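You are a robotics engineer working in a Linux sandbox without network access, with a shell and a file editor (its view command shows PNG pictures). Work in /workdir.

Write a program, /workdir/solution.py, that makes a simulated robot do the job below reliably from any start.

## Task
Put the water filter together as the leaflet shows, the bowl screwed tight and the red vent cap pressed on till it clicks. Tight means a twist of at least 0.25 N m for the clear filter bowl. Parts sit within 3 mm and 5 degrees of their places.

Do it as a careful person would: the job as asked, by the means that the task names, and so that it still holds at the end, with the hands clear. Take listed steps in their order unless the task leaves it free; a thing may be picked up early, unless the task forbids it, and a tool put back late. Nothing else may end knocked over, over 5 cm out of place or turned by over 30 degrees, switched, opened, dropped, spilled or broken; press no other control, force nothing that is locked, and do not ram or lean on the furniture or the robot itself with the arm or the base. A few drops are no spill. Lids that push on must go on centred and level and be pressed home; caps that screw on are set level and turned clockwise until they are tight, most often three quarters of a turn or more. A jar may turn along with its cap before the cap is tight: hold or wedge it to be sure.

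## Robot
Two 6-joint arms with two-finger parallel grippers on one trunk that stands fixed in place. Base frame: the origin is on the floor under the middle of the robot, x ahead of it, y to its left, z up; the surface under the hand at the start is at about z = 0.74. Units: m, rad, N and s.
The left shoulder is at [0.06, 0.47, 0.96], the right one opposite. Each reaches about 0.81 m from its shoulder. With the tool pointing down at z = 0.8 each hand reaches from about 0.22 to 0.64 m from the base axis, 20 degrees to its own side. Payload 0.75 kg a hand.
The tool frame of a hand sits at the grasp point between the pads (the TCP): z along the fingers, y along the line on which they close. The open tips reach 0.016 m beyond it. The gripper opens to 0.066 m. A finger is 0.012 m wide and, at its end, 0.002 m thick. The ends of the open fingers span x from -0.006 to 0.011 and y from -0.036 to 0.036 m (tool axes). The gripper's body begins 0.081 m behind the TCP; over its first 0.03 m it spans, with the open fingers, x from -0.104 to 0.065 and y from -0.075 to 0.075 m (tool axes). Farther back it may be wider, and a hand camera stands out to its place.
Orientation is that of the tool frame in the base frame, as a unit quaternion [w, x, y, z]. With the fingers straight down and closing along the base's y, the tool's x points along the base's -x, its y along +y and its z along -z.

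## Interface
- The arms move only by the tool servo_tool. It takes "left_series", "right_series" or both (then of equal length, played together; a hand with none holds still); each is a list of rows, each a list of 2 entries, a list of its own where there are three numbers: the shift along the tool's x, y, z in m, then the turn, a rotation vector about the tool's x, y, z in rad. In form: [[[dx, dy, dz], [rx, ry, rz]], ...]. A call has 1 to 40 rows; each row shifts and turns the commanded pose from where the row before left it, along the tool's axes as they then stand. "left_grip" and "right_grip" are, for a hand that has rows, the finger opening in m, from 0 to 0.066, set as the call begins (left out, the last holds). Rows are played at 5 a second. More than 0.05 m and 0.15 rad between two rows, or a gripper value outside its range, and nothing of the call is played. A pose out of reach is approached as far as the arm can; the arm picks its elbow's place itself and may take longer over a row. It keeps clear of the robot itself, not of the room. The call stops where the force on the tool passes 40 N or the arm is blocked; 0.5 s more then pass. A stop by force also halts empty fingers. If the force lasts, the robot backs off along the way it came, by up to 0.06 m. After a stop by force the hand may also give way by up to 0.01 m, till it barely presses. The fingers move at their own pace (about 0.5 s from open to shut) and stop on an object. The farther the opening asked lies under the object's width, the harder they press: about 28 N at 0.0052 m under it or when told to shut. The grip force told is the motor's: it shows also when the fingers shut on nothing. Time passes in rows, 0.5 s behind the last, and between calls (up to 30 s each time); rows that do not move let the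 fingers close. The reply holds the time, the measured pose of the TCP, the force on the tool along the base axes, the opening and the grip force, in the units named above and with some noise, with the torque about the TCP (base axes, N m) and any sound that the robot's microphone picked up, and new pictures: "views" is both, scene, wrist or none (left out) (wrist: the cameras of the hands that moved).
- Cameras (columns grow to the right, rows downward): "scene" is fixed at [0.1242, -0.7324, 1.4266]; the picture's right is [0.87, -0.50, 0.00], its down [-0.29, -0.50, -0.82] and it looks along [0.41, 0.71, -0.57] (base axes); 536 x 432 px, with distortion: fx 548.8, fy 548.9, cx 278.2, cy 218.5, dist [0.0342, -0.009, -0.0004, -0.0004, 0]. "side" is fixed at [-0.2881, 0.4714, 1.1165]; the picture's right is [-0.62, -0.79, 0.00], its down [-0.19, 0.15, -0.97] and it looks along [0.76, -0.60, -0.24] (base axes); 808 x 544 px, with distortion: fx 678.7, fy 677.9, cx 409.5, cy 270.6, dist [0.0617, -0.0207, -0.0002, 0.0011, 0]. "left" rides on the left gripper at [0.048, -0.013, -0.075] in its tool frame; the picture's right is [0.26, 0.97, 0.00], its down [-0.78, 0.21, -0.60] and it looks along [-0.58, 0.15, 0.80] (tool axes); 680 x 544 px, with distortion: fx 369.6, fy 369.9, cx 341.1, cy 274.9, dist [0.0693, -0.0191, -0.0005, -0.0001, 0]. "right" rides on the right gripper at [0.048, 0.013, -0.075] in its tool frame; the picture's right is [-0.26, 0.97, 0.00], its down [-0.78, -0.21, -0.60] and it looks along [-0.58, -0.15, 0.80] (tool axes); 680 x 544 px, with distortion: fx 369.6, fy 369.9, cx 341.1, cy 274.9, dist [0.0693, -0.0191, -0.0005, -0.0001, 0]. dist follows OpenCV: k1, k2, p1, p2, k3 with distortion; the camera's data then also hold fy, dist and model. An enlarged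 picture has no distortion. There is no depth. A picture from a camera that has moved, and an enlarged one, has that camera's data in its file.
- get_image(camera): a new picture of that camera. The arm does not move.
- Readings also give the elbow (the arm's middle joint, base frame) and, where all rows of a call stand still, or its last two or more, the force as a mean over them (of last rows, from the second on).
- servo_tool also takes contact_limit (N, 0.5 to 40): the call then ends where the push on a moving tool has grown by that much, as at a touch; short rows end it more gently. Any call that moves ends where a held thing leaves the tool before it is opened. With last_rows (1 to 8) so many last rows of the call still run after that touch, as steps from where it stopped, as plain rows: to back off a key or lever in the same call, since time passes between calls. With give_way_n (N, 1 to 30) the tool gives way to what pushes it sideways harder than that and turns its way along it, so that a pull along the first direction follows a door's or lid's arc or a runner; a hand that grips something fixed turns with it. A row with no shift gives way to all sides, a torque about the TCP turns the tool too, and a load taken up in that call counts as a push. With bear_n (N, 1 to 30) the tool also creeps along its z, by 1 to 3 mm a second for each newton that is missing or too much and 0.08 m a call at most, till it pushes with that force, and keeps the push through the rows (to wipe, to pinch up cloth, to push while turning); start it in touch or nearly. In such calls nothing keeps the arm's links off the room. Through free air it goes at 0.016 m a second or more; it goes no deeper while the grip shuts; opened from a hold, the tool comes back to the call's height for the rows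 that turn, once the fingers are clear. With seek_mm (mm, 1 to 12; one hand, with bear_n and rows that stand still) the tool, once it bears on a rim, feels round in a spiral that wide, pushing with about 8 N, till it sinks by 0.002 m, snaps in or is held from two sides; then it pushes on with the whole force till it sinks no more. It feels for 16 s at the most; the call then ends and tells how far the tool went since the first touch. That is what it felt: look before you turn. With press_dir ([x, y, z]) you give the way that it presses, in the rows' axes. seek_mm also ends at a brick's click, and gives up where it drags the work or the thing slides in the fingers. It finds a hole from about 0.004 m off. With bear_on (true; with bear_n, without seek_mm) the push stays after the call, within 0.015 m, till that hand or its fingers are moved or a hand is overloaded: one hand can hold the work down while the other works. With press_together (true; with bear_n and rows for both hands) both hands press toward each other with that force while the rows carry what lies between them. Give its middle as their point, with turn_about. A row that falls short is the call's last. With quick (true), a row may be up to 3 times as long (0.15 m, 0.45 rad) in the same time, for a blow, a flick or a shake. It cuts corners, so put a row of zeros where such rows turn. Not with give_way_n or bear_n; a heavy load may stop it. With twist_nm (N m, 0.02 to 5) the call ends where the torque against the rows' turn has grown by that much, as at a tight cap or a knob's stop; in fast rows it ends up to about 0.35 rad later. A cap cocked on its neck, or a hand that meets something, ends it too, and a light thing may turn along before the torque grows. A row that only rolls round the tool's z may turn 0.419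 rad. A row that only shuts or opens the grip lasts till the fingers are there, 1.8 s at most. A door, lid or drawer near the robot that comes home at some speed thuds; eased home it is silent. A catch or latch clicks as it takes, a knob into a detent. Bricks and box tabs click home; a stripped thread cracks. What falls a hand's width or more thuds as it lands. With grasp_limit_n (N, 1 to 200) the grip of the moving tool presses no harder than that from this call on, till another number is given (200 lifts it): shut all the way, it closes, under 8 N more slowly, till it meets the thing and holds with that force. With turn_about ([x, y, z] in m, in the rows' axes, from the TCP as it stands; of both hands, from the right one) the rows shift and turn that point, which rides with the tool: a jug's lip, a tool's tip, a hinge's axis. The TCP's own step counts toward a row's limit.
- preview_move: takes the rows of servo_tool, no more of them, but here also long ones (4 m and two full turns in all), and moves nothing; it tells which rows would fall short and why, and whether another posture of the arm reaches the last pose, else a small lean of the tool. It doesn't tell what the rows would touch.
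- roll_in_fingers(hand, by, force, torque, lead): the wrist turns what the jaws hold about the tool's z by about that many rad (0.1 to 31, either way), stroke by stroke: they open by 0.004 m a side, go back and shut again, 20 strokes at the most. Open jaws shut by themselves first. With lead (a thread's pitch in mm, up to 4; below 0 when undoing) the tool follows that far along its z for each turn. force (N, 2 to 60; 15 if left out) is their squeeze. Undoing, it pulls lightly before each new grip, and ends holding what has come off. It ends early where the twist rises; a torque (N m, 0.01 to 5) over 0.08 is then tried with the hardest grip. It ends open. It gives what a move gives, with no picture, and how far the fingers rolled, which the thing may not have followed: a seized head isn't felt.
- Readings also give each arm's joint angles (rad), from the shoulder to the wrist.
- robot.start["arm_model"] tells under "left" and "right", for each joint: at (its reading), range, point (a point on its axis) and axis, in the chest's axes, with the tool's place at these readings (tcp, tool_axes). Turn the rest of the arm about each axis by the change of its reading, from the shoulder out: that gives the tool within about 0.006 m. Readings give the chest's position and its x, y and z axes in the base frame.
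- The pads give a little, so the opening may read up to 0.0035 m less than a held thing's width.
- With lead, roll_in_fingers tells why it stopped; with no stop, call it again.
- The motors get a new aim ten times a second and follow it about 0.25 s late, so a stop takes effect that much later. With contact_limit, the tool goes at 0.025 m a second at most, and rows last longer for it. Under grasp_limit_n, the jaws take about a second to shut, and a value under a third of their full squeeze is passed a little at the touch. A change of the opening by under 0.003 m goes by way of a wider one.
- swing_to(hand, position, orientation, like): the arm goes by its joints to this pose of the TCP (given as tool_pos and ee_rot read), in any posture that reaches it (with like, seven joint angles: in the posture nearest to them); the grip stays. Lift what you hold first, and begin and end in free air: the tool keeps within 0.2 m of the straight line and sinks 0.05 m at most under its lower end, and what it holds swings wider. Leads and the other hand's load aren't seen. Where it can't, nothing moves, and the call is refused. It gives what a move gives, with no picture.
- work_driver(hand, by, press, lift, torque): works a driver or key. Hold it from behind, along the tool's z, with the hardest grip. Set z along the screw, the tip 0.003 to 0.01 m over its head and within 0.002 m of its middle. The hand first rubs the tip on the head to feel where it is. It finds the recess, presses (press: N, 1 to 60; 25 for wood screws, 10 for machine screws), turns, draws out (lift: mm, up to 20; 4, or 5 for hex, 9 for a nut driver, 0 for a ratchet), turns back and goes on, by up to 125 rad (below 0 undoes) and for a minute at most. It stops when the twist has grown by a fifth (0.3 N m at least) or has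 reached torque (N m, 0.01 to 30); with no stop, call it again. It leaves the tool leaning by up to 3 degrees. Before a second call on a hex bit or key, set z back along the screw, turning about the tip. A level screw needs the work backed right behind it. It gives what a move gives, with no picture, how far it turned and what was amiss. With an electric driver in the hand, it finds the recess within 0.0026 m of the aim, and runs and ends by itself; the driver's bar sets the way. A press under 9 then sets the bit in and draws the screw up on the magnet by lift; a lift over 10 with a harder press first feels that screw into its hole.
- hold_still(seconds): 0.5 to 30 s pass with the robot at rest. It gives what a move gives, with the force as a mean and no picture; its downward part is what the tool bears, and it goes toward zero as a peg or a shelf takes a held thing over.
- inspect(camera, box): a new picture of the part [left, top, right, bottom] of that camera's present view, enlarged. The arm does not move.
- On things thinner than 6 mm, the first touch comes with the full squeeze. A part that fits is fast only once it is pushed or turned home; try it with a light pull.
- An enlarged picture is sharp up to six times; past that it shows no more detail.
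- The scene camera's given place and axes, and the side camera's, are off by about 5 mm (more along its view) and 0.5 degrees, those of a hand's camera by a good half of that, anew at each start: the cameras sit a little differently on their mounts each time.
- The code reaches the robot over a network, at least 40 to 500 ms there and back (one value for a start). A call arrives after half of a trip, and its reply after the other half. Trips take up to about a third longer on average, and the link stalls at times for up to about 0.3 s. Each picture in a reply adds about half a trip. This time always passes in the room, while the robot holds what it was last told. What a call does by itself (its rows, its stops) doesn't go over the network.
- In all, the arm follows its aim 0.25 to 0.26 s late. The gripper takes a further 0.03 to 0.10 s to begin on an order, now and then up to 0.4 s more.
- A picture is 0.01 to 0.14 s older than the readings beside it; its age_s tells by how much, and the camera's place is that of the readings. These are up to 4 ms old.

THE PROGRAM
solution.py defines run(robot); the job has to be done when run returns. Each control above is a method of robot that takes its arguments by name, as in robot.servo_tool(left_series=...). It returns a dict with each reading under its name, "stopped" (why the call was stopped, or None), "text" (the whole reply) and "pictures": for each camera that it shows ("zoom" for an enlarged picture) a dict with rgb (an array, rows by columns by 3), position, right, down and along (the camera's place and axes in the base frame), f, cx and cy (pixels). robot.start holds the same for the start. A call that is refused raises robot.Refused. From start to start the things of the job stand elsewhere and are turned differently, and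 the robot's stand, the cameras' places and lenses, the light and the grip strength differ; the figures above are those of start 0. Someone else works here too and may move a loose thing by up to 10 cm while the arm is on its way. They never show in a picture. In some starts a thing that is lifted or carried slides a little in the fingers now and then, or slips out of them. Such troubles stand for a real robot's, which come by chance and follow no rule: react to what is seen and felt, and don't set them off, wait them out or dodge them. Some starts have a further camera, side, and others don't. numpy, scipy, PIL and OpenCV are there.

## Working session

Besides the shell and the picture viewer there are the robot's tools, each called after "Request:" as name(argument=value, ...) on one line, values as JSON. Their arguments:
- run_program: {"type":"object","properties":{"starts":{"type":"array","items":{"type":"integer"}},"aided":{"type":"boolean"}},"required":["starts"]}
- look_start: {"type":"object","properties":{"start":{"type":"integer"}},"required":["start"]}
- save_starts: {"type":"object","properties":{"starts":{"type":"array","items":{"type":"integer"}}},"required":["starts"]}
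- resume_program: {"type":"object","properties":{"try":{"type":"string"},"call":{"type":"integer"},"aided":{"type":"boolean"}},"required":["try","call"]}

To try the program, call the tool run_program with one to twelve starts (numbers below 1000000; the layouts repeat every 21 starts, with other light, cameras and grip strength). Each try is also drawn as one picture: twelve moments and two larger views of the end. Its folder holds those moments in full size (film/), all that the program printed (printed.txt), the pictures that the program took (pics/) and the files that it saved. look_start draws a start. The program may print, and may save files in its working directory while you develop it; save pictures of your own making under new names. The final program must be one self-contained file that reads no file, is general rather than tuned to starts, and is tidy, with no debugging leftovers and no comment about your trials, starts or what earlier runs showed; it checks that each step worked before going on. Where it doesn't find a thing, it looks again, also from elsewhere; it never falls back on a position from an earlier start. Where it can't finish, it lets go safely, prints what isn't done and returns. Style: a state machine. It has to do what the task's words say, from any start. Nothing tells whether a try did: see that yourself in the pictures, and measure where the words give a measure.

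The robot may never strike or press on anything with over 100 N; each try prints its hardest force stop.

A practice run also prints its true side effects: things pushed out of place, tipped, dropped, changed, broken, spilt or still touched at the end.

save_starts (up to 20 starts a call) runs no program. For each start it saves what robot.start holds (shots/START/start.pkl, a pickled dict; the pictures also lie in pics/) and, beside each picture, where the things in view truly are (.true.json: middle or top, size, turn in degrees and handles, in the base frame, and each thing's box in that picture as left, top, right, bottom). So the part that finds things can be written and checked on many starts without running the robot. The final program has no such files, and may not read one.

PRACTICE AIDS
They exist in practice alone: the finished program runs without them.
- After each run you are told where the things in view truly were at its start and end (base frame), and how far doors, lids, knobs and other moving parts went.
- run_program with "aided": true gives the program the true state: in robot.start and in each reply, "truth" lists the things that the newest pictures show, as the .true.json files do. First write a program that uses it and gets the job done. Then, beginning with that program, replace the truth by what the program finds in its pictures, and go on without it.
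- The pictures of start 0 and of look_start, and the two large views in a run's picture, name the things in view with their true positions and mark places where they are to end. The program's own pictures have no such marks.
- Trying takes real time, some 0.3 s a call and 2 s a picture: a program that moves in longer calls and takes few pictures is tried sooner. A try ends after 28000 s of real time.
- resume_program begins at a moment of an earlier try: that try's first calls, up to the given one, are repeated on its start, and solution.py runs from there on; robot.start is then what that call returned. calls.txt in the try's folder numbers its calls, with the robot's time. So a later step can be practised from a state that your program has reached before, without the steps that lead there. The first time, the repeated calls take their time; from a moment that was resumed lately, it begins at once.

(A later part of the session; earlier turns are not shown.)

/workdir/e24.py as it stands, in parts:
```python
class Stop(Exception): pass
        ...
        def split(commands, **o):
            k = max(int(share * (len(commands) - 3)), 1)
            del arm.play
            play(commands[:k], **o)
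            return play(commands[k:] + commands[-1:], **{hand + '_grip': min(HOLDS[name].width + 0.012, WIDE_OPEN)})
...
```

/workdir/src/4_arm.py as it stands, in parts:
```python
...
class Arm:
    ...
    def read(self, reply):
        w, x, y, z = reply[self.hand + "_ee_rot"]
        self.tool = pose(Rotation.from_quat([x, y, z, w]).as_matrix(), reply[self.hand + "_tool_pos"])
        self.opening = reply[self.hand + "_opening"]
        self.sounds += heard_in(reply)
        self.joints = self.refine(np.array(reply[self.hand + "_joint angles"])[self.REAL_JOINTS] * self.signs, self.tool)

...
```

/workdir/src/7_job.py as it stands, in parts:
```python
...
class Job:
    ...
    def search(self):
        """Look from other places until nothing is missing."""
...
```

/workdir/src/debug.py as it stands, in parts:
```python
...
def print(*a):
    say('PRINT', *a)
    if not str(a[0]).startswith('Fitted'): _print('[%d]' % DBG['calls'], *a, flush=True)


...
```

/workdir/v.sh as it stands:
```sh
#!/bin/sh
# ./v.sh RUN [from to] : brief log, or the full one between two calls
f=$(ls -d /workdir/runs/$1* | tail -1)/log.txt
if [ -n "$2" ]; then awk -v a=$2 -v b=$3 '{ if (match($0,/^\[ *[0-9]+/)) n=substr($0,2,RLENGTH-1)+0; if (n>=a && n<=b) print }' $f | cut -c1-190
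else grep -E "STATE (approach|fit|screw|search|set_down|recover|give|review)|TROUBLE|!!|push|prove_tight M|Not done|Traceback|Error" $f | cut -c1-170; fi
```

```bash
cd /workdir && ./v.sh 060_start6007 24 42 | grep -E "mv|>>|STATE|TROUB|!!" | cut -c1-175; echo; ./v.sh 060_start6010 145 166 | grep -E "mv|>>|STATE|TROUB|obs bowl|!!" | cut -c1-175
```

```text
[ 24  74.2]    mv left to [498. -68. 824.] err [ 0.2  0.7 -0.4] deg [ 0.1 -0.   0.3] b [-0.1 -0.9  0.8] F [-1  0 -2] M [-0.26 -0.06 -0.04] op 2.4/27
[ 26  75.2]   >> ring est [518.4 -49.  807. ] tilt 0.8 foot-head [-0.6 -0.  63. ] | true(26) [519. -50. 807.] tilt 1 yaw 81.0
[ 27  79.4]    mv left to [498. -68. 820.] err [ 0.2  0.9 -0.6] deg [0.3 0.2 0.3] b [-0.1 -0.8  0.6] F [-6 10 -1] M [-0.13 -0.14 -0.09] op 2.4/27
[ 28  82.4]    mv left to [498. -68. 812.] err [-0.3  0.9 -2. ] deg [0.4 0.2 0.1] b [-0.1 -1.   0.5] F [ 2 -2 -4] M [-0.22 -0.16 -0.14] op 2.4/27
[ 30  83.5]   >> ring est [518.6 -49.1 793.8] tilt 1.7 foot-head [-0.2 -0.  49.8] | true(30) [520. -51. 795.] tilt 2 yaw 81.0
[ 33  90.5]    mv left to [464. -40. 854.] err [1.8 0.2 0.7] deg [-0.  -0.2  0. ] b [-0.1 -1.   0.5] F [ 4 -5 -3] M [-0.22  0.03 -0.02] op 18.6/0
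[ 33  90.5] STATE check ring left 
[ 35  91.5]   >> ring est [518.8 -49.1 773.4] tilt 0.0 foot-head [-0.   0.  29.4] | true(35) [520. -51. 789.] tilt 12 yaw 82.0
[ 35  91.5] TROUBLE in check the black seal ring is not seen in its place
[ 35  91.5] STATE recover ring left 
[ 37  96.9]    mv left to [466. -40. 884.] err [ 0.1  1.6 -0.8] deg [0.1 0.3 0.1] b [-0.1 -1.   0.5] F [-1  1  0] M [0.15 0.13 0.12] op 18.6/0
[ 38 101.2]    mv left to [ 330.  330. 1000.] err [0.7 0.2 0.1] deg [ 0.2 -0.   0.1] b [0. 0. 0.] F [ 3 -1  0] M [ 0.07 -0.12  0.04] op 18.6/0
[ 39 102.6] STATE review ring left 

[145 311.3]    mv left to [570.   1. 858.] err [ 0.   0.9 -1.7] deg [0.3 0.3 0.1] b [ 0.4 -1.1  1.3] F [-2  2 -4] M [-0.14 -0.3  -0.07] op 57.4/33
[146 312.1]      obs bowl left ok sup 0.90 n 152 sur 0.6 d(mm) [-0.1 -0.4  0.3] rot 0.2
[147 312.1]      obs bowl right* ok sup 0.90 n 171 sur 1.0 d(mm) [ 0.  -0.  -0.1] rot 0.2
[147 312.1]   >> bowl est [571.7   0.7 863.4] tilt 0.5 foot-head [ 0.1  0.1 64.2] | true(147) [570.   0. 864.] tilt 0 yaw 33.0
[148 315.9]    mv left to [570.   1. 853.] err [-1.4  1.8 -2.6] deg [0.3 0.2 0.1] b [ 0.3 -1.1  1.5] F [-6  6 -2] M [ 0.07 -0.06 -0.02] op 57.4/33
[149 318.7]    mv left to [571.   0. 853.] err [-0.9  0.4 -2.1] deg [ 0.5  0.2 -0.4] b [ 0.9 -1.6  2. ] F [-2  1 -3] M [-0.15 -0.32 -0.06] op 57.4/33
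[150 322.1]    mv left to [571.   1. 838.] err [-0.6  1.2  1.7] deg [-0.   0.3  0.1] b [ 1.  -1.2  2. ] F [ 2 -2  6] M [0.5  0.5  0.03] op 57.4/33
[151 322.9]      obs bowl left ok sup 0.91 n 116 sur 1.0 d(mm) [-0.2 -0.7  0.3] rot 0.3
[152 322.9]      obs bowl right* ok sup 0.87 n 142 sur 1.8 d(mm) [ 1.5 -0.9  0.7] rot 0.3
[152 322.9]   >> bowl est [571.6   1.  846.4] tilt 0.5 foot-head [-0.1  0.  47.2] | true(152) [570.   0. 847.] tilt 0 yaw 33.0
[155 329.6]    mv left to [528.  39. 897.] err [-0.6  0.8 -1. ] deg [-0.1 -0.1 -0.3] b [ 1.  -1.2  2. ] F [ 1 -1  0] M [0.08 0.11 0.02] op 66.1/0
[157 330.4]      obs bowl left ok sup 0.79 n 124 sur 1.6 d(mm) [-0.9  0.3 -3.8] rot 0.4
[157 330.4]      obs bowl right* ok sup 0.68 n 118 sur 2.4 d(mm) [-0.1 -0.1  0.1] rot 1.0
[157 330.4]   >> bowl est [570.4   1.2 843. ] tilt 0.5 foot-head [-1.3  0.6 43.8] | true(157) [570.   0. 847.] tilt 0 yaw 33.0
[157 330.4] TROUBLE in fit_bowl the bowl does not sit level on the neck
[157 330.4] STATE recover bowl left 
[159 334.9]    mv left to [528.  40. 927.] err [-0.6 -0.5 -2.1] deg [ 0.   0.2 -0.4] b [ 1.  -1.2  2. ] F [ 6 -7  0] M [ 0.25  0.09 -0.03] op 66.1/0
[160 338.8]    mv left to [ 330.  330. 1000.] err [ 0.3  1.  -1. ] deg [ 0.3 -0.  -0.2] b [0. 0. 0.] F [ 0  0 -1] M [ 0.1   0.1  -0.03] op 66.1/0
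[160 338.8] STATE review bowl left 
[164 338.8]      obs bowl scene* ok sup 0.95 n 97 sur 0.9 d(mm) [ 0.4 -0.6  0.7] rot 0.1
[164 338.8]      obs bowl right* ok sup 0.90 n 114 sur 0.8 d(mm) [-0.3 -0.2  0.1] rot 0.1
[164 338.8]      obs bowl left* ok sup 0.96 n 121 sur 1.2 d(mm) [ 0.1  0.6 -0.2] rot 0.1
[164 338.8]      obs bowl side* ok sup 0.88 n 113 sur 0.9 d(mm) [-0.3 -0.6  0.1] rot 0.1
[164 338.8]   >> bowl est [570.7   0.3 847.2] tilt 0.1 foot-head [-0.4 -0.4 48. ] | true(164) [570.   0. 847.] tilt 0 yaw 33.0
[164 338.8] STATE screw bowl left 
[165 346.8]    mv left to [532.  36. 899.] err [ 1.3 -0.1  0.3] deg [-0.1  0.2 -0.1] b [0. 0. 0.] F [ 6 -3  0] M [0.14 0.26 0.03] op 66.1/0
[166 347.5]      obs bowl left ok sup 0.89 n 150 sur 2.3 d(mm) [-0.3  0.9 -0.3] rot 0.1
```

```bash
cd /workdir && cat > t38.py <<'EOF'
import glob,re,numpy as np
rows=[]
for f in sorted(glob.glob('runs/0[4-6]*/log.txt')):
    L=open(f).read().split('\n')
    for i,l in enumerate(L):
        if 'STATE fit_ring' in l:
            j=next((k for k in range(i+1,len(L)) if 'STATE' in L[k]),len(L)); mv=None; n=0
            for x in L[i:j]:
                if ' mv ' in x: mv=x
                if '>> ring' in x and mv:
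                    v=lambda key,s: np.array(re.search(key+r' \[(.*?)\]',s).group(1).split(),float)
                    p=v('foot-head',x)
                    if p[2]<57: n+=1; rows.append((n,*p,*v('err',mv),*v(' b',mv),v(' F',mv)[2]))
R=np.array(rows); print(len(R))
for name,m in (('first',R[:,0]==1),('later',R[:,0]>1)):
    r=R[m]; A=np.c_[np.ones(len(r)),r[:,9]]; c=np.linalg.lstsq(A,r[:,6],rcond=None)[0]
    print(name,len(r),'foot %.1f+-%.1f'%(r[:,3].mean(),r[:,3].std()),'errz %.1f+-%.1f'%(r[:,6].mean(),r[:,6].std()),'bias z %.1f+-%.1f'%(r[:,9].mean(),r[:,9].std()),'fit',c.round(2),'res %.2f'%(r[:,6]-A@c).std(),'off rms %.2f'%np.sqrt((r[:,1]**2+r[:,2]**2).mean()), 'errxy rms %.2f'%np.sqrt((r[:,4]**2+r[:,5]**2).mean()))
    for k in (0,1):
        A=np.c_[np.ones(len(r)),r[:,7+k]]; print('   xy',k,np.linalg.lstsq(A,r[:,1+k],rcond=None)[0].round(2),r[:,7+k].std().round(2))
off=np.hypot(R[:,1],R[:,2])
for lo,hi in ((0,.5),(.5,.8),(.8,1.2),(1.2,1.6),(1.6,2.2),(2.2,9)):
    m=(off>=lo)&(off<hi); print(lo,hi,m.sum(),np.percentile(R[m,3],[0,10,50,90,100]).round(1))
EOF
python3 t38.py; cat src/4_arm.py | sed -n 95,190p
```

```text
150
first 68 foot 51.6+-1.2 errz 0.5+-1.3 bias z 0.5+-0.7 fit [ 0.71 -0.49] res 1.28 off rms 1.42 errxy rms 1.30
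   xy 0 [0.31 0.39] 0.53
   xy 1 [-0.18  0.74] 0.61
later 82 foot 51.8+-0.9 errz 0.2+-1.0 bias z 0.8+-0.8 fit [ 0.45 -0.29] res 0.93 off rms 1.31 errxy rms 1.13
   xy 0 [-0.05  0.43] 0.54
   xy 1 [0.1  1.12] 0.43
0 0.5 22 [49.1 49.8 50.7 53.4 55.1]
0.5 0.8 22 [48.7 50.3 51.  52.  52.4]
0.8 1.2 37 [49.5 50.5 51.4 52.6 54.1]
1.2 1.6 30 [50.6 50.8 51.6 52.5 54.1]
1.6 2.2 28 [51.4 51.6 52.2 53.  54.1]
2.2 9 11 [52.2 52.4 52.7 54.3 54.6]
        options = []
        for sign in (1, -1):
            roll = np.arctan2(sign * wrist[1, 2], sign * wrist[0, 2])
            pitch = sign * np.arccos(np.clip(wrist[2, 2], -1, 1))
            rest = (about_z(roll) @ about_y(pitch)).T @ wrist
            shoulder = first - self.crook
            options.append(np.array([waist, shoulder, second - shoulder, roll, pitch, np.arctan2(rest[1, 0], rest[0, 0])]))
        near = np.zeros(6) if near is None else near
        return min(options, key=lambda q: np.abs(q - near)[[3, 5]].sum() + 10 * (self.margin(q) < 0))

    def margin(self, joints):
        return float(min((joints - self.limits[:, 0]).min(), (self.limits[:, 1] - joints).min()))

    def path(self, first, last, step):
        """Joint angles along which the grasp point goes straight and the wrist turns evenly."""
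        start, end = self.chain(first)[0], self.chain(last)[0]
        count = max(norm(end[:3, 3] - start[:3, 3]) / step, np.abs(last - first).max() / min(8 * step, 0.16),
                    norm(turn_vector(start[:3, :3].T @ end[:3, :3])) / min(6 * step, 0.11), 1)
        path = []
        for share in np.linspace(0, 1, int(np.ceil(count)) + 1)[1:]:
            joints = first + share * (last - first)
            for _ in range(3):
                tool, jacobian = self.jacobian(joints)
                error = start[:3, 3] + share * (end[:3, 3] - start[:3, 3]) - tool[:3, 3]
                joints[:3] += np.linalg.solve(jacobian[:3, :3].T @ jacobian[:3, :3] + 1e-3 * np.eye(3), jacobian[:3, :3].T @ error)
            path.append(joints)
        return path

    def sync(self):
        """Make sure of the commanded pose, by swinging to where the tool already is."""
        joints = self.joints + self.lags(self.joints).mean(0)
        goal = self.chain(joints)[0]
        like = np.insert(joints * self.signs, 2, 0.0)
        try:
            self.read(self.robot.swing_to(hand=self.hand, position=goal[:3, 3].round(4).tolist(), like=like.tolist(),
                                          orientation=np.roll(Rotation.from_matrix(goal[:3, :3]).as_quat(), 1).tolist()))
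        except self.robot.Refused:
            return
        self.command, self.synced = goal, True

    def play(self, commands, **options):
        """Send tool poses as rows, and keep track of the commanded pose."""
        rows, poses = [], []
        current = self.command
        for target in commands:
            step = inverse(current) @ target
            count = int(max(norm(step[:3, 3]) / 0.045, norm(turn_vector(step[:3, :3])) / 0.14)) + 1
            for left in range(count, 0, -1):
                step = inverse(current) @ target
                shift, vector = (step[:3, 3] / left).round(4), (turn_vector(step[:3, :3]) / left).round(4)
                rows.append([shift.tolist(), vector.tolist()])
                current = current @ pose(turn(vector), shift)
                poses.append(current)
        for first in range(0, len(rows), 40):
            reply = self.robot.servo_tool(**{self.hand + "_series": rows[first:first + 40]}, **options)
            self.read(reply)
            self.command = poses[:first + 40][-1]
            if reply["stopped"] or "out of reach" in reply["text"]:
                self.command, self.synced = self.tool, False
                break
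        return reply

    def lags(self, joints):
        """How far the aims must lie from the joints to keep them turning backward, and forward."""
        lags = self.LAG.copy()
        lags[:, 1] += self.SHOULDER_LAG_PER_REACH * norm((self.chain(joints)[1][3] - self.shoulder)[:2])
        return lags

    def follow(self, path, **options):
        """Move along joint angles, leading each joint by what its friction holds it back, then relax."""
        before, aims = self.joints, []
        forward, started = np.zeros(6, bool), np.zeros(6, bool)
        for joints in path:
            moving = np.abs(joints - before) * self.LEVERS > 0.15 * MM
            forward = np.where(moving, joints > before, forward)
            started |= moving
            before = np.where(moving, joints, before)
            lags = self.lags(joints)
            aims.append(joints + np.where(started, np.where(forward, lags[1], lags[0]), lags.mean(0)))
        aims += [aims[-1], aims[-1], path[-1] + lags.mean(0)]
        return self.play([self.chain(aim)[0] for aim in aims], **options)

    def push(self, force, **options):
        """Press straight down, by aiming each joint beyond where it stands."""
        strained = -force * self.jacobian(self.joints)[1][2] / self.STIFFNESS
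        lags = self.lags(self.joints)
        beyond = strained + (lags[1] - lags[0]) / 2 * np.clip(strained / 0.002, -1, 1)
        aims = [self.joints + lags.mean(0) + share * beyond for share in (0.5, 0.75, 1, 1, 1)]
        return self.play([self.chain(aim)[0] for aim in aims], **options)

    def give(self):
        """How far the tool turns about the vertical for each N m of twist."""
        return float((self.jacobian(self.joints)[1][5] ** 2 / self.STIFFNESS).sum())

    def grip(self, opening):
        return self.play([self.command] * 2, **{self.hand + "_grip": opening})
```

```bash
cd /workdir && ls && cat build.sh && wc -l src/*.py && grep -n "def enter" -A75 src/7_job.py
```

```text
__pycache__
ba.py
bak
build.sh
cams.py
dev.py
e0.py
e1.py
e10.py
e11.py
e12.py
e13.py
e14.py
e2.py
e20.py
e21.py
e22.py
e23.py
e24.py
e25.py
e26.py
e27.py
e28.py
e3.py
e4.py
e5.py
e6.py
e7.py
e8.py
e9.py
ed.py
exp1.py
lay.py
lib.py
m.py
mont.py
pics
runs
shots
solution.py
src
start0
t1.py
t10.py
t11.py
t12.py
t13.py
t14.py
t15.py
t16.py
t17.py
t18.py
t19.py
t2.py
t20.py
t21.py
t22.py
t23.py
t24.py
t25.py
t26.py
t27.py
t28.py
t29.py
t3.py
t30.py
t31.py
t32.py
t33.py
t34.py
t35.py
t36.py
t37.py
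t38.py
t4.py
t5.py
t6.py
t7.py
t8.py
t9.py
tmp
v.sh
#!/bin/sh
# ./build.sh        -> final solution.py ; ./build.sh dev [exp.py] -> with debug layer
cd /workdir; cat src/[1-9]_*.py > solution.py
[ "$1" = dev ] && cat src/debug.py $2 >> solution.py
python3 -m py_compile solution.py && wc -l solution.py
   249 src/1_base.py
   281 src/2_vision.py
   395 src/3_scene.py
   190 src/4_arm.py
   426 src/5_room.py
   178 src/6_cell.py
   590 src/7_job.py
   208 src/debug.py
   225 src/v0.py
  2742 total
308:    def enter(self, top, depth, needed):
309-        """Lower the held part over something that ends at a height.
310-
311-        Each landing on the rim rules out a patch of places for the opening; the next try aims at the likeliest one left.
312-        A ring that has barely begun to go on must be well centred, or it would cock when it is let go.
313-        """
314-        name, hand = self.plan.name, self.plan.hand
315-        axes = about_z(self.plan.place_azimuth)[:, :2]
316-        offsets = MM * np.stack(np.meshgrid(*[np.arange(-4, 4.1, 0.25)] * 2), -1)
317-        belief = (1 + ((offsets / [1.2 * MM, 0.8 * MM]) ** 2).sum(-1) / 4) ** -3
318-        self.hover(top + 0.006, 0.9 * MM)
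319-        for _ in range(14):
320-            aim = offsets.reshape(-1, 2)[cv2.GaussianBlur(belief, (0, 0), 3).argmax()]
321-            shift = self.arm.bias + axes @ aim
322-            self.cell.move(hand, shifted(self.over_head(top + 0.01), shift), shifted(self.over_head(top - depth), shift), step=0.003)
323-            self.look_at_load(from_side=True)
324-            landed = axes.T @ (self.scene.pose_of(name)[:3, 3] - self.above_head(top))
325-            sunk = top - self.on_head(name)[2, 3]
326-            if sunk < needed:
327-                belief *= 1 - 0.85 * np.exp(-(np.linalg.norm(offsets - landed, axis=-1) / MM) ** 4)
328-            elif norm(landed) < MM * (4.0 if name != "ring" else 1.2 if sunk > 1.6 * MM else 0.7):
329-                return
330-            self.arm.bias = np.clip(self.arm.bias + 0.4 * axes @ (aim - landed), -5 * MM, 5 * MM)
331-        raise Trouble("the %s does not go on" % self.title)
332-
333-    def leave_on_head(self, height):
334-        self.let_go(pose(None, height * UP), LEFT_ON_HEAD, "head")
335-
336-    def seen_at(self, height):
337-        """Whether the hands' cameras show the part level on the head at a height. If so, it is noted there."""
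338-        name = self.plan.name
339-        views = [self.own_view()] + self.side_views()
340-        if not any([self.scene.observe(view, name) for view in views]) or not self.stands_at(name, height):
341-            return False
342-        self.scene.put(name, pose(None, height * UP), ON_HEAD, "head")
343-        return True
344-
345-    def fit_ring(self):
346-        """The finger inside the ring cannot follow it down the neck, so the ring slides the rest of the way."""
347-        self.hover(NECK_TOP + 0.01, 1.5 * MM)
348-        self.look_at_load(from_side=True)
349-        self.enter(NECK_TOP, 0.002, 0.0)
350-        self.leave_on_head(SEATS["ring"])
351-        return self.check
352-
353-    def fit_cartridge(self):
354-        seat = SEATS[self.plan.name]
355-        self.enter(TUBE_TOP, 0.009, 0.0035)
356-        self.cell.move(self.plan.hand, shifted(self.over_head(seat - 0.002), self.arm.bias), step=0.006)
357-        self.leave_on_head(seat)
358-        return self.check
359-
360-    def fit_bowl(self):
361-        self.hover(TUBE_TOP - 0.002, 1.2 * MM)
362-        self.hover(NECK_TOP + 0.012, 1.5 * MM)
363-        self.look_at_load(from_side=True)
364-        self.enter(NECK_TOP, 0.009, 0.004)
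365-        self.turned = self.twist = 0.0
366-        self.leave_on_head(THREAD_START)
367-        if not self.seen_at(THREAD_START):
368-            raise Trouble("the bowl does not sit level on the neck")
369-        return self.screw
370-
371-    def round_bowl(self, azimuth):
372-        """The tool's pose with the fingers round the bowl, as deep as that has been screwed."""
373-        height = max(THREAD_START - THREAD_PITCH * self.turned / (2 * np.pi), SEATS["bowl"])
374-        return turning(self.above_head(height), azimuth, self.plan.lean)
375-
376-    def reach_round_bowl(self, plan):
377-        """Bring the open fingers round the bowl on its neck. Strokes go from the pick to the place azimuth."""
378-        if plan is NO_PLAN:
379-            raise Trouble("no hand can turn the bowl")
380-        self.plan = plan
381-        goal = self.round_bowl((plan.pick_azimuth + plan.place_azimuth) / 2)
382-        if self.cell.miss(plan.hand, goal) > 0.03:
383-            self.cell.park(other_hand(plan.hand))
```

```bash
cd /workdir && cat t38.py; ls runs | tail -15; grep -n -i "ring" runs/060_start6011/log.txt | head -80
```

```text
import glob,re,numpy as np
rows=[]
for f in sorted(glob.glob('runs/0[4-6]*/log.txt')):
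    L=open(f).read().split('\n')
    for i,l in enumerate(L):
        if 'STATE fit_ring' in l:
            j=next((k for k in range(i+1,len(L)) if 'STATE' in L[k]),len(L)); mv=None; n=0
            for x in L[i:j]:
                if ' mv ' in x: mv=x
                if '>> ring' in x and mv:
                    v=lambda key,s: np.array(re.search(key+r' \[(.*?)\]',s).group(1).split(),float)
                    p=v('foot-head',x)
                    if p[2]<57: n+=1; rows.append((n,*p,*v('err',mv),*v(' b',mv),v(' F',mv)[2]))
R=np.array(rows); print(len(R))
for name,m in (('first',R[:,0]==1),('later',R[:,0]>1)):
    r=R[m]; A=np.c_[np.ones(len(r)),r[:,9]]; c=np.linalg.lstsq(A,r[:,6],rcond=None)[0]
    print(name,len(r),'foot %.1f+-%.1f'%(r[:,3].mean(),r[:,3].std()),'errz %.1f+-%.1f'%(r[:,6].mean(),r[:,6].std()),'bias z %.1f+-%.1f'%(r[:,9].mean(),r[:,9].std()),'fit',c.round(2),'res %.2f'%(r[:,6]-A@c).std(),'off rms %.2f'%np.sqrt((r[:,1]**2+r[:,2]**2).mean()), 'errxy rms %.2f'%np.sqrt((r[:,4]**2+r[:,5]**2).mean()))
    for k in (0,1):
        A=np.c_[np.ones(len(r)),r[:,7+k]]; print('   xy',k,np.linalg.lstsq(A,r[:,1+k],rcond=None)[0].round(2),r[:,7+k].std().round(2))
off=np.hypot(R[:,1],R[:,2])
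for lo,hi in ((0,.5),(.5,.8),(.8,1.2),(1.2,1.6),(1.6,2.2),(2.2,9)):
    m=(off>=lo)&(off<hi); print(lo,hi,m.sum(),np.percentile(R[m,3],[0,10,50,90,100]).round(1))
058_start5014
058_start5017
059_start4003
060_start6000
060_start6001
060_start6002
060_start6003
060_start6004
060_start6005
060_start6007
060_start6009
060_start6010
060_start6011
060_start6012
060_start6013
12:[  6   9.2]      obs ring side ok sup 1.00 n 56 sur 0.1 d(mm) [-0.   0.1 -0.2] rot 0.0
13:[  6   9.2]      obs ring scene ok sup 0.93 n 53 sur 0.7 d(mm) [ 1.4  1.7 -0.6] rot 0.0
14:[  6   9.2]      obs ring right ok sup 0.96 n 96 sur 1.1 d(mm) [ 5.  -2.6 -2.6] rot 0.8
15:[  6   9.2]      obs ring left ok sup 1.00 n 91 sur 0.9 d(mm) [ -1.9 -15.1  -1.7] rot 1.5
16:[  6   9.2]      obs ring side ok sup 1.00 n 56 sur 0.2 d(mm) [-0.1 -0.2 -0.2] rot 0.0
37:[  6   9.2]   >> ring est [410.7  62.3 744. ] tilt 0.0 foot-head [-111.3  108.6   -0. ] | true(6) [409.  59. 744.] tilt 0 yaw -46.0
45:[  6   9.2] STATE approach ring left cost 0.7 cant 0 lean 45 side -1 az -64 -55 spot False
51:[  9  45.8]      obs ring left ok sup 0.95 n 166 sur 0.5 d(mm) [ 0.  -0.4  0.2] rot 0.1
54:[ 11  49.4]      obs ring left ok sup 0.97 n 198 sur 0.2 d(mm) [-0.  -0.1 -0. ] rot 0.0
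56:[ 12  52.5]   >> ring est [410.2  62.  744. ] tilt 0.0 foot-head [-111.4  108.4   -0. ] | true(12) [409.  59. 744.] tilt 0 yaw -46.0
57:[ 12  52.5] STATE lift ring left 
59:[ 15  56.3]      obs ring left ok sup 0.97 n 200 sur 0.9 d(mm) [-1.2  2.3  0.9] rot 1.4
60:[ 15  56.3]   >> ring est [409.3  62.6 773.3] tilt 1.1 foot-head [-112.3  109.    29.3] | true(15) [407.  61. 775.] tilt 1 yaw -52.0
61:[ 15  56.3] STATE carry ring left 
65:[ 17  60.8]      obs ring left ok sup 0.97 n 200 sur 1.1 d(mm) [-0.6  1.9  0.6] rot 0.5
66:[ 17  60.8]   >> ring est [479.2  12.7 891.8] tilt 0.8 foot-head [-42.2  59.  147.8] | true(17) [477.  10. 893.] tilt 1 yaw -43.0
70:[ 20  67.5]      obs ring left ok sup 0.93 n 195 sur 1.0 d(mm) [-0.4  2.   0.6] rot 0.3
72:[ 21  67.5]      obs ring right* ok sup 1.00 n 164 sur 1.7 d(mm) [-0.4  1.2  0.7] rot 0.3
73:[ 21  67.5]   >> ring est [519.4 -45.7 893.6] tilt 0.1 foot-head [ -2.    0.6 149.5] | true(21) [518. -49. 894.] tilt 0 yaw -43.0
74:[ 21  67.5] STATE fit_ring ring left 
77:[ 23  73.1]      obs ring left ok sup 0.98 n 194 sur 0.4 d(mm) [-0.1  0.4  0.1] rot 0.2
79:[ 24  73.1]      obs ring right* ok sup 0.97 n 173 sur 0.8 d(mm) [-0.1 -0.   0.3] rot 0.1
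80:[ 24  73.1]   >> ring est [521.5 -46.4 806.4] tilt 0.5 foot-head [ 0.2 -0.2 62.4] | true(24) [520. -50. 807.] tilt 0 yaw -43.0
85:[ 28  83.1]      obs ring left ok sup 0.98 n 194 sur 0.5 d(mm) [-0.1  0.1 -0.1] rot 0.1
87:[ 29  83.1]      obs ring right* ok sup 0.98 n 175 sur 0.8 d(mm) [-0.3 -0.3  0.2] rot 0.2
88:[ 29  83.1]   >> ring est [521.7 -46.  797.5] tilt 0.2 foot-head [ 0.3  0.1 53.5] | true(29) [520. -50. 798.] tilt 0 yaw -43.0
91:[ 31  88.3]      obs ring left ok sup 0.95 n 190 sur 0.2 d(mm) [-0.   0.1  0. ] rot 0.1
93:[ 32  88.3]      obs ring right* ok sup 0.94 n 168 sur 1.3 d(mm) [0.3 0.3 0.1] rot 0.2
94:[ 32  88.3]   >> ring est [520.6 -47.5 796.3] tilt 0.2 foot-head [-0.8 -1.5 52.3] | true(32) [519. -51. 797.] tilt 0 yaw -43.0
97:[ 34  93.3]      obs ring left ok sup 0.89 n 175 sur 0.7 d(mm) [-0.   0.6  0.3] rot 0.3
99:[ 35  93.3]      obs ring right* ok sup 0.94 n 167 sur 1.2 d(mm) [-0.1  0.3 -0.1] rot 0.2
100:[ 35  93.3]   >> ring est [520.1 -45.7 795.6] tilt 0.1 foot-head [-1.2  0.3 51.6] | true(35) [519. -50. 796.] tilt 0 yaw -43.0
103:[ 37  98.5]      obs ring left ok sup 0.96 n 190 sur 0.8 d(mm) [-0.1 -0.1 -0.1] rot 0.3
105:[ 38  98.5]      obs ring right* ok sup 0.96 n 171 sur 0.7 d(mm) [-0.4 -0.5  0.4] rot 0.1
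106:[ 38  98.5]   >> ring est [523.  -45.1 796.6] tilt 0.3 foot-head [ 1.6  0.9 52.6] | true(38) [521. -49. 797.] tilt 0 yaw -43.0
109:[ 40 103.7]      obs ring left ok sup 0.92 n 183 sur 0.6 d(mm) [-0.   0.3  0.3] rot 0.2
111:[ 41 103.7]      obs ring right* ok sup 0.91 n 162 sur 0.7 d(mm) [-0.1  0.1 -0.1] rot 0.1
112:[ 41 103.7]   >> ring est [520.  -45.  796.1] tilt 0.3 foot-head [-1.3  1.1 52.1] | true(41) [518. -49. 796.] tilt 0 yaw -43.0
115:[ 43 108.9]      obs ring left ok sup 0.93 n 185 sur 0.6 d(mm) [-0.1 -0.2 -0.2] rot 0.2
117:[ 44 108.9]      obs ring right* ok sup 0.98 n 174 sur 0.7 d(mm) [-0.2 -0.2  0.1] rot 0.1
118:[ 44 108.9]   >> ring est [521.5 -47.4 798.1] tilt 0.0 foot-head [ 0.1 -1.4 54.1] | true(44) [520. -51. 798.] tilt 0 yaw -43.0
121:[ 46 113.9]      obs ring left ok sup 0.87 n 172 sur 1.0 d(mm) [0.1 0.1 0.2] rot 0.4
123:[ 47 113.9]      obs ring right* ok sup 0.92 n 164 sur 1.1 d(mm) [-0.  -0.  -0.1] rot 0.2
124:[ 47 113.9]   >> ring est [520.7 -44.7 795.6] tilt 0.3 foot-head [-0.6  1.3 51.6] | true(47) [519. -49. 796.] tilt 0 yaw -43.0
127:[ 49 119.2]      obs ring left ok sup 0.88 n 174 sur 0.4 d(mm) [-0.   0.2  0. ] rot 0.1
129:[ 50 119.2]      obs ring right* ok sup 0.98 n 174 sur 0.6 d(mm) [-0.1 -0.  -0. ] rot 0.1
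130:[ 50 119.2]   >> ring est [521.2 -45.2 796.2] tilt 0.2 foot-head [-0.2  0.8 52.2] | true(50) [520. -49. 797.] tilt 0 yaw -43.0
133:[ 52 124.5]      obs ring left ok sup 0.92 n 182 sur 0.6 d(mm) [0.  0.4 0.3] rot 0.2
135:[ 53 124.5]      obs ring right* ok sup 0.83 n 147 sur 1.2 d(mm) [ 0.4  0.2 -0.1] rot 0.2
136:[ 53 124.5]   >> ring est [519.7 -45.1 795.8] tilt 0.2 foot-head [-1.6  0.8 51.8] | true(53) [518. -49. 796.] tilt 0 yaw -43.0
139:[ 55 129.9]      obs ring left ok sup 0.94 n 187 sur 0.6 d(mm) [-0.2  0.1 -0.1] rot 0.1
141:[ 56 129.9]      obs ring right* ok sup 0.98 n 174 sur 0.7 d(mm) [-0.2 -0.1 -0. ] rot 0.0
142:[ 56 129.9]   >> ring est [521.1 -45.7 797.9] tilt 0.1 foot-head [-0.3  0.2 53.9] | true(56) [520. -50. 798.] tilt 0 yaw -43.0
145:[ 58 135.0]      obs ring left ok sup 0.92 n 183 sur 0.3 d(mm) [-0.   0.2  0.2] rot 0.0
147:[ 59 135.0]      obs ring right* ok sup 0.90 n 161 sur 0.3 d(mm) [ 0.   0.1 -0. ] rot 0.1
148:[ 59 135.0]   >> ring est [519.2 -44.9 796.4] tilt 0.2 foot-head [-2.1  1.  52.4] | true(59) [518. -49. 797.] tilt 0 yaw -43.0
151:[ 61 140.1]      obs ring left ok sup 0.94 n 186 sur 0.5 d(mm) [-0.1 -0.1 -0.2] rot 0.1
153:[ 62 140.1]      obs ring right* ok sup 0.96 n 170 sur 0.9 d(mm) [-0.2  0.1 -0. ] rot 0.1
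154:[ 62 140.1]   >> ring est [521.3 -45.5 799.1] tilt 0.2 foot-head [-0.   0.4 55.1] | true(62) [520. -49. 799.] tilt 0 yaw -43.0
157:[ 64 145.1]      obs ring left ok sup 0.89 n 177 sur 0.6 d(mm) [0.1 0.  0.2] rot 0.2
159:[ 65 145.1]      obs ring right* ok sup 0.99 n 175 sur 0.5 d(mm) [ 0.   0.1 -0.2] rot 0.1
160:[ 65 145.1]   >> ring est [520.1 -43.8 796.2] tilt 0.2 foot-head [-1.2  2.1 52.2] | true(65) [519. -48. 796.] tilt 0 yaw -43.0
163:[ 67 150.1]      obs ring left ok sup 0.80 n 157 sur 0.6 d(mm) [0.  0.  0.2] rot 0.2
165:[ 68 150.1]      obs ring right* ok sup 0.95 n 167 sur 1.5 d(mm) [ 0.1  0.  -0.5] rot 0.2
166:[ 68 150.1]   >> ring est [521.3 -44.  795.5] tilt 0.2 foot-head [-0.1  1.8 51.6] | true(68) [520. -48. 796.] tilt 0 yaw -43.0
167:[ 68 150.1] TROUBLE in fit_ring the black seal ring does not go on
168:[ 68 150.1] PRINT Setback: the black seal ring does not go on.
169:[ 68 150.1] STATE recover ring left 
170:[ 68 150.1] STATE put_back ring left 
171:[ 68 150.1] STATE set_down ring left 
175:[ 71 163.1]      obs ring left ok sup 1.00 n 209 sur 1.2 d(mm) [-0.   0.  -0.2] rot 0.6
176:[ 71 163.1]   >> ring est [320.9  59.5 773.6] tilt 0.3 foot-head [-200.5  105.3   29.6] | true(71) [319.  55. 774.] tilt 0 yaw -38.0
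181:[ 78 176.4]      obs ring left ok sup 0.97 n 174 sur 0.9 d(mm) [0.2 0.1 0.3] rot 0.1
182:[ 78 176.4] STATE survey ring left 
186:[ 82 178.5]      obs ring scene ok sup 0.93 n 28 sur 0.4 d(mm) [-0.1 -0.4  0.2] rot 0.0
187:[ 82 178.5]      obs ring left ok sup 0.96 n 173 sur 0.4 d(mm) [0.  0.  0.1] rot 0.0
188:[ 82 178.5]      obs ring side ok sup 1.00 n 35 sur 0.1 d(mm) [0.  0.1 0. ] rot 0.0
200:[ 82 178.5]   >> ring est [320.4  60.1 744. ] tilt 0.0 foot-head [-201.  106.    0.] | true(82) [319.  56. 744.] tilt 0 yaw -38.0
208:[ 82 178.5] STATE approach ring left cost 1.0 cant 0 lean 45 side -1 az -50 -33 spot False
212:[ 84 183.1]      obs ring left ok sup 0.97 n 169 sur 0.5 d(mm) [-0.2 -0.   0.1] rot 0.0
```

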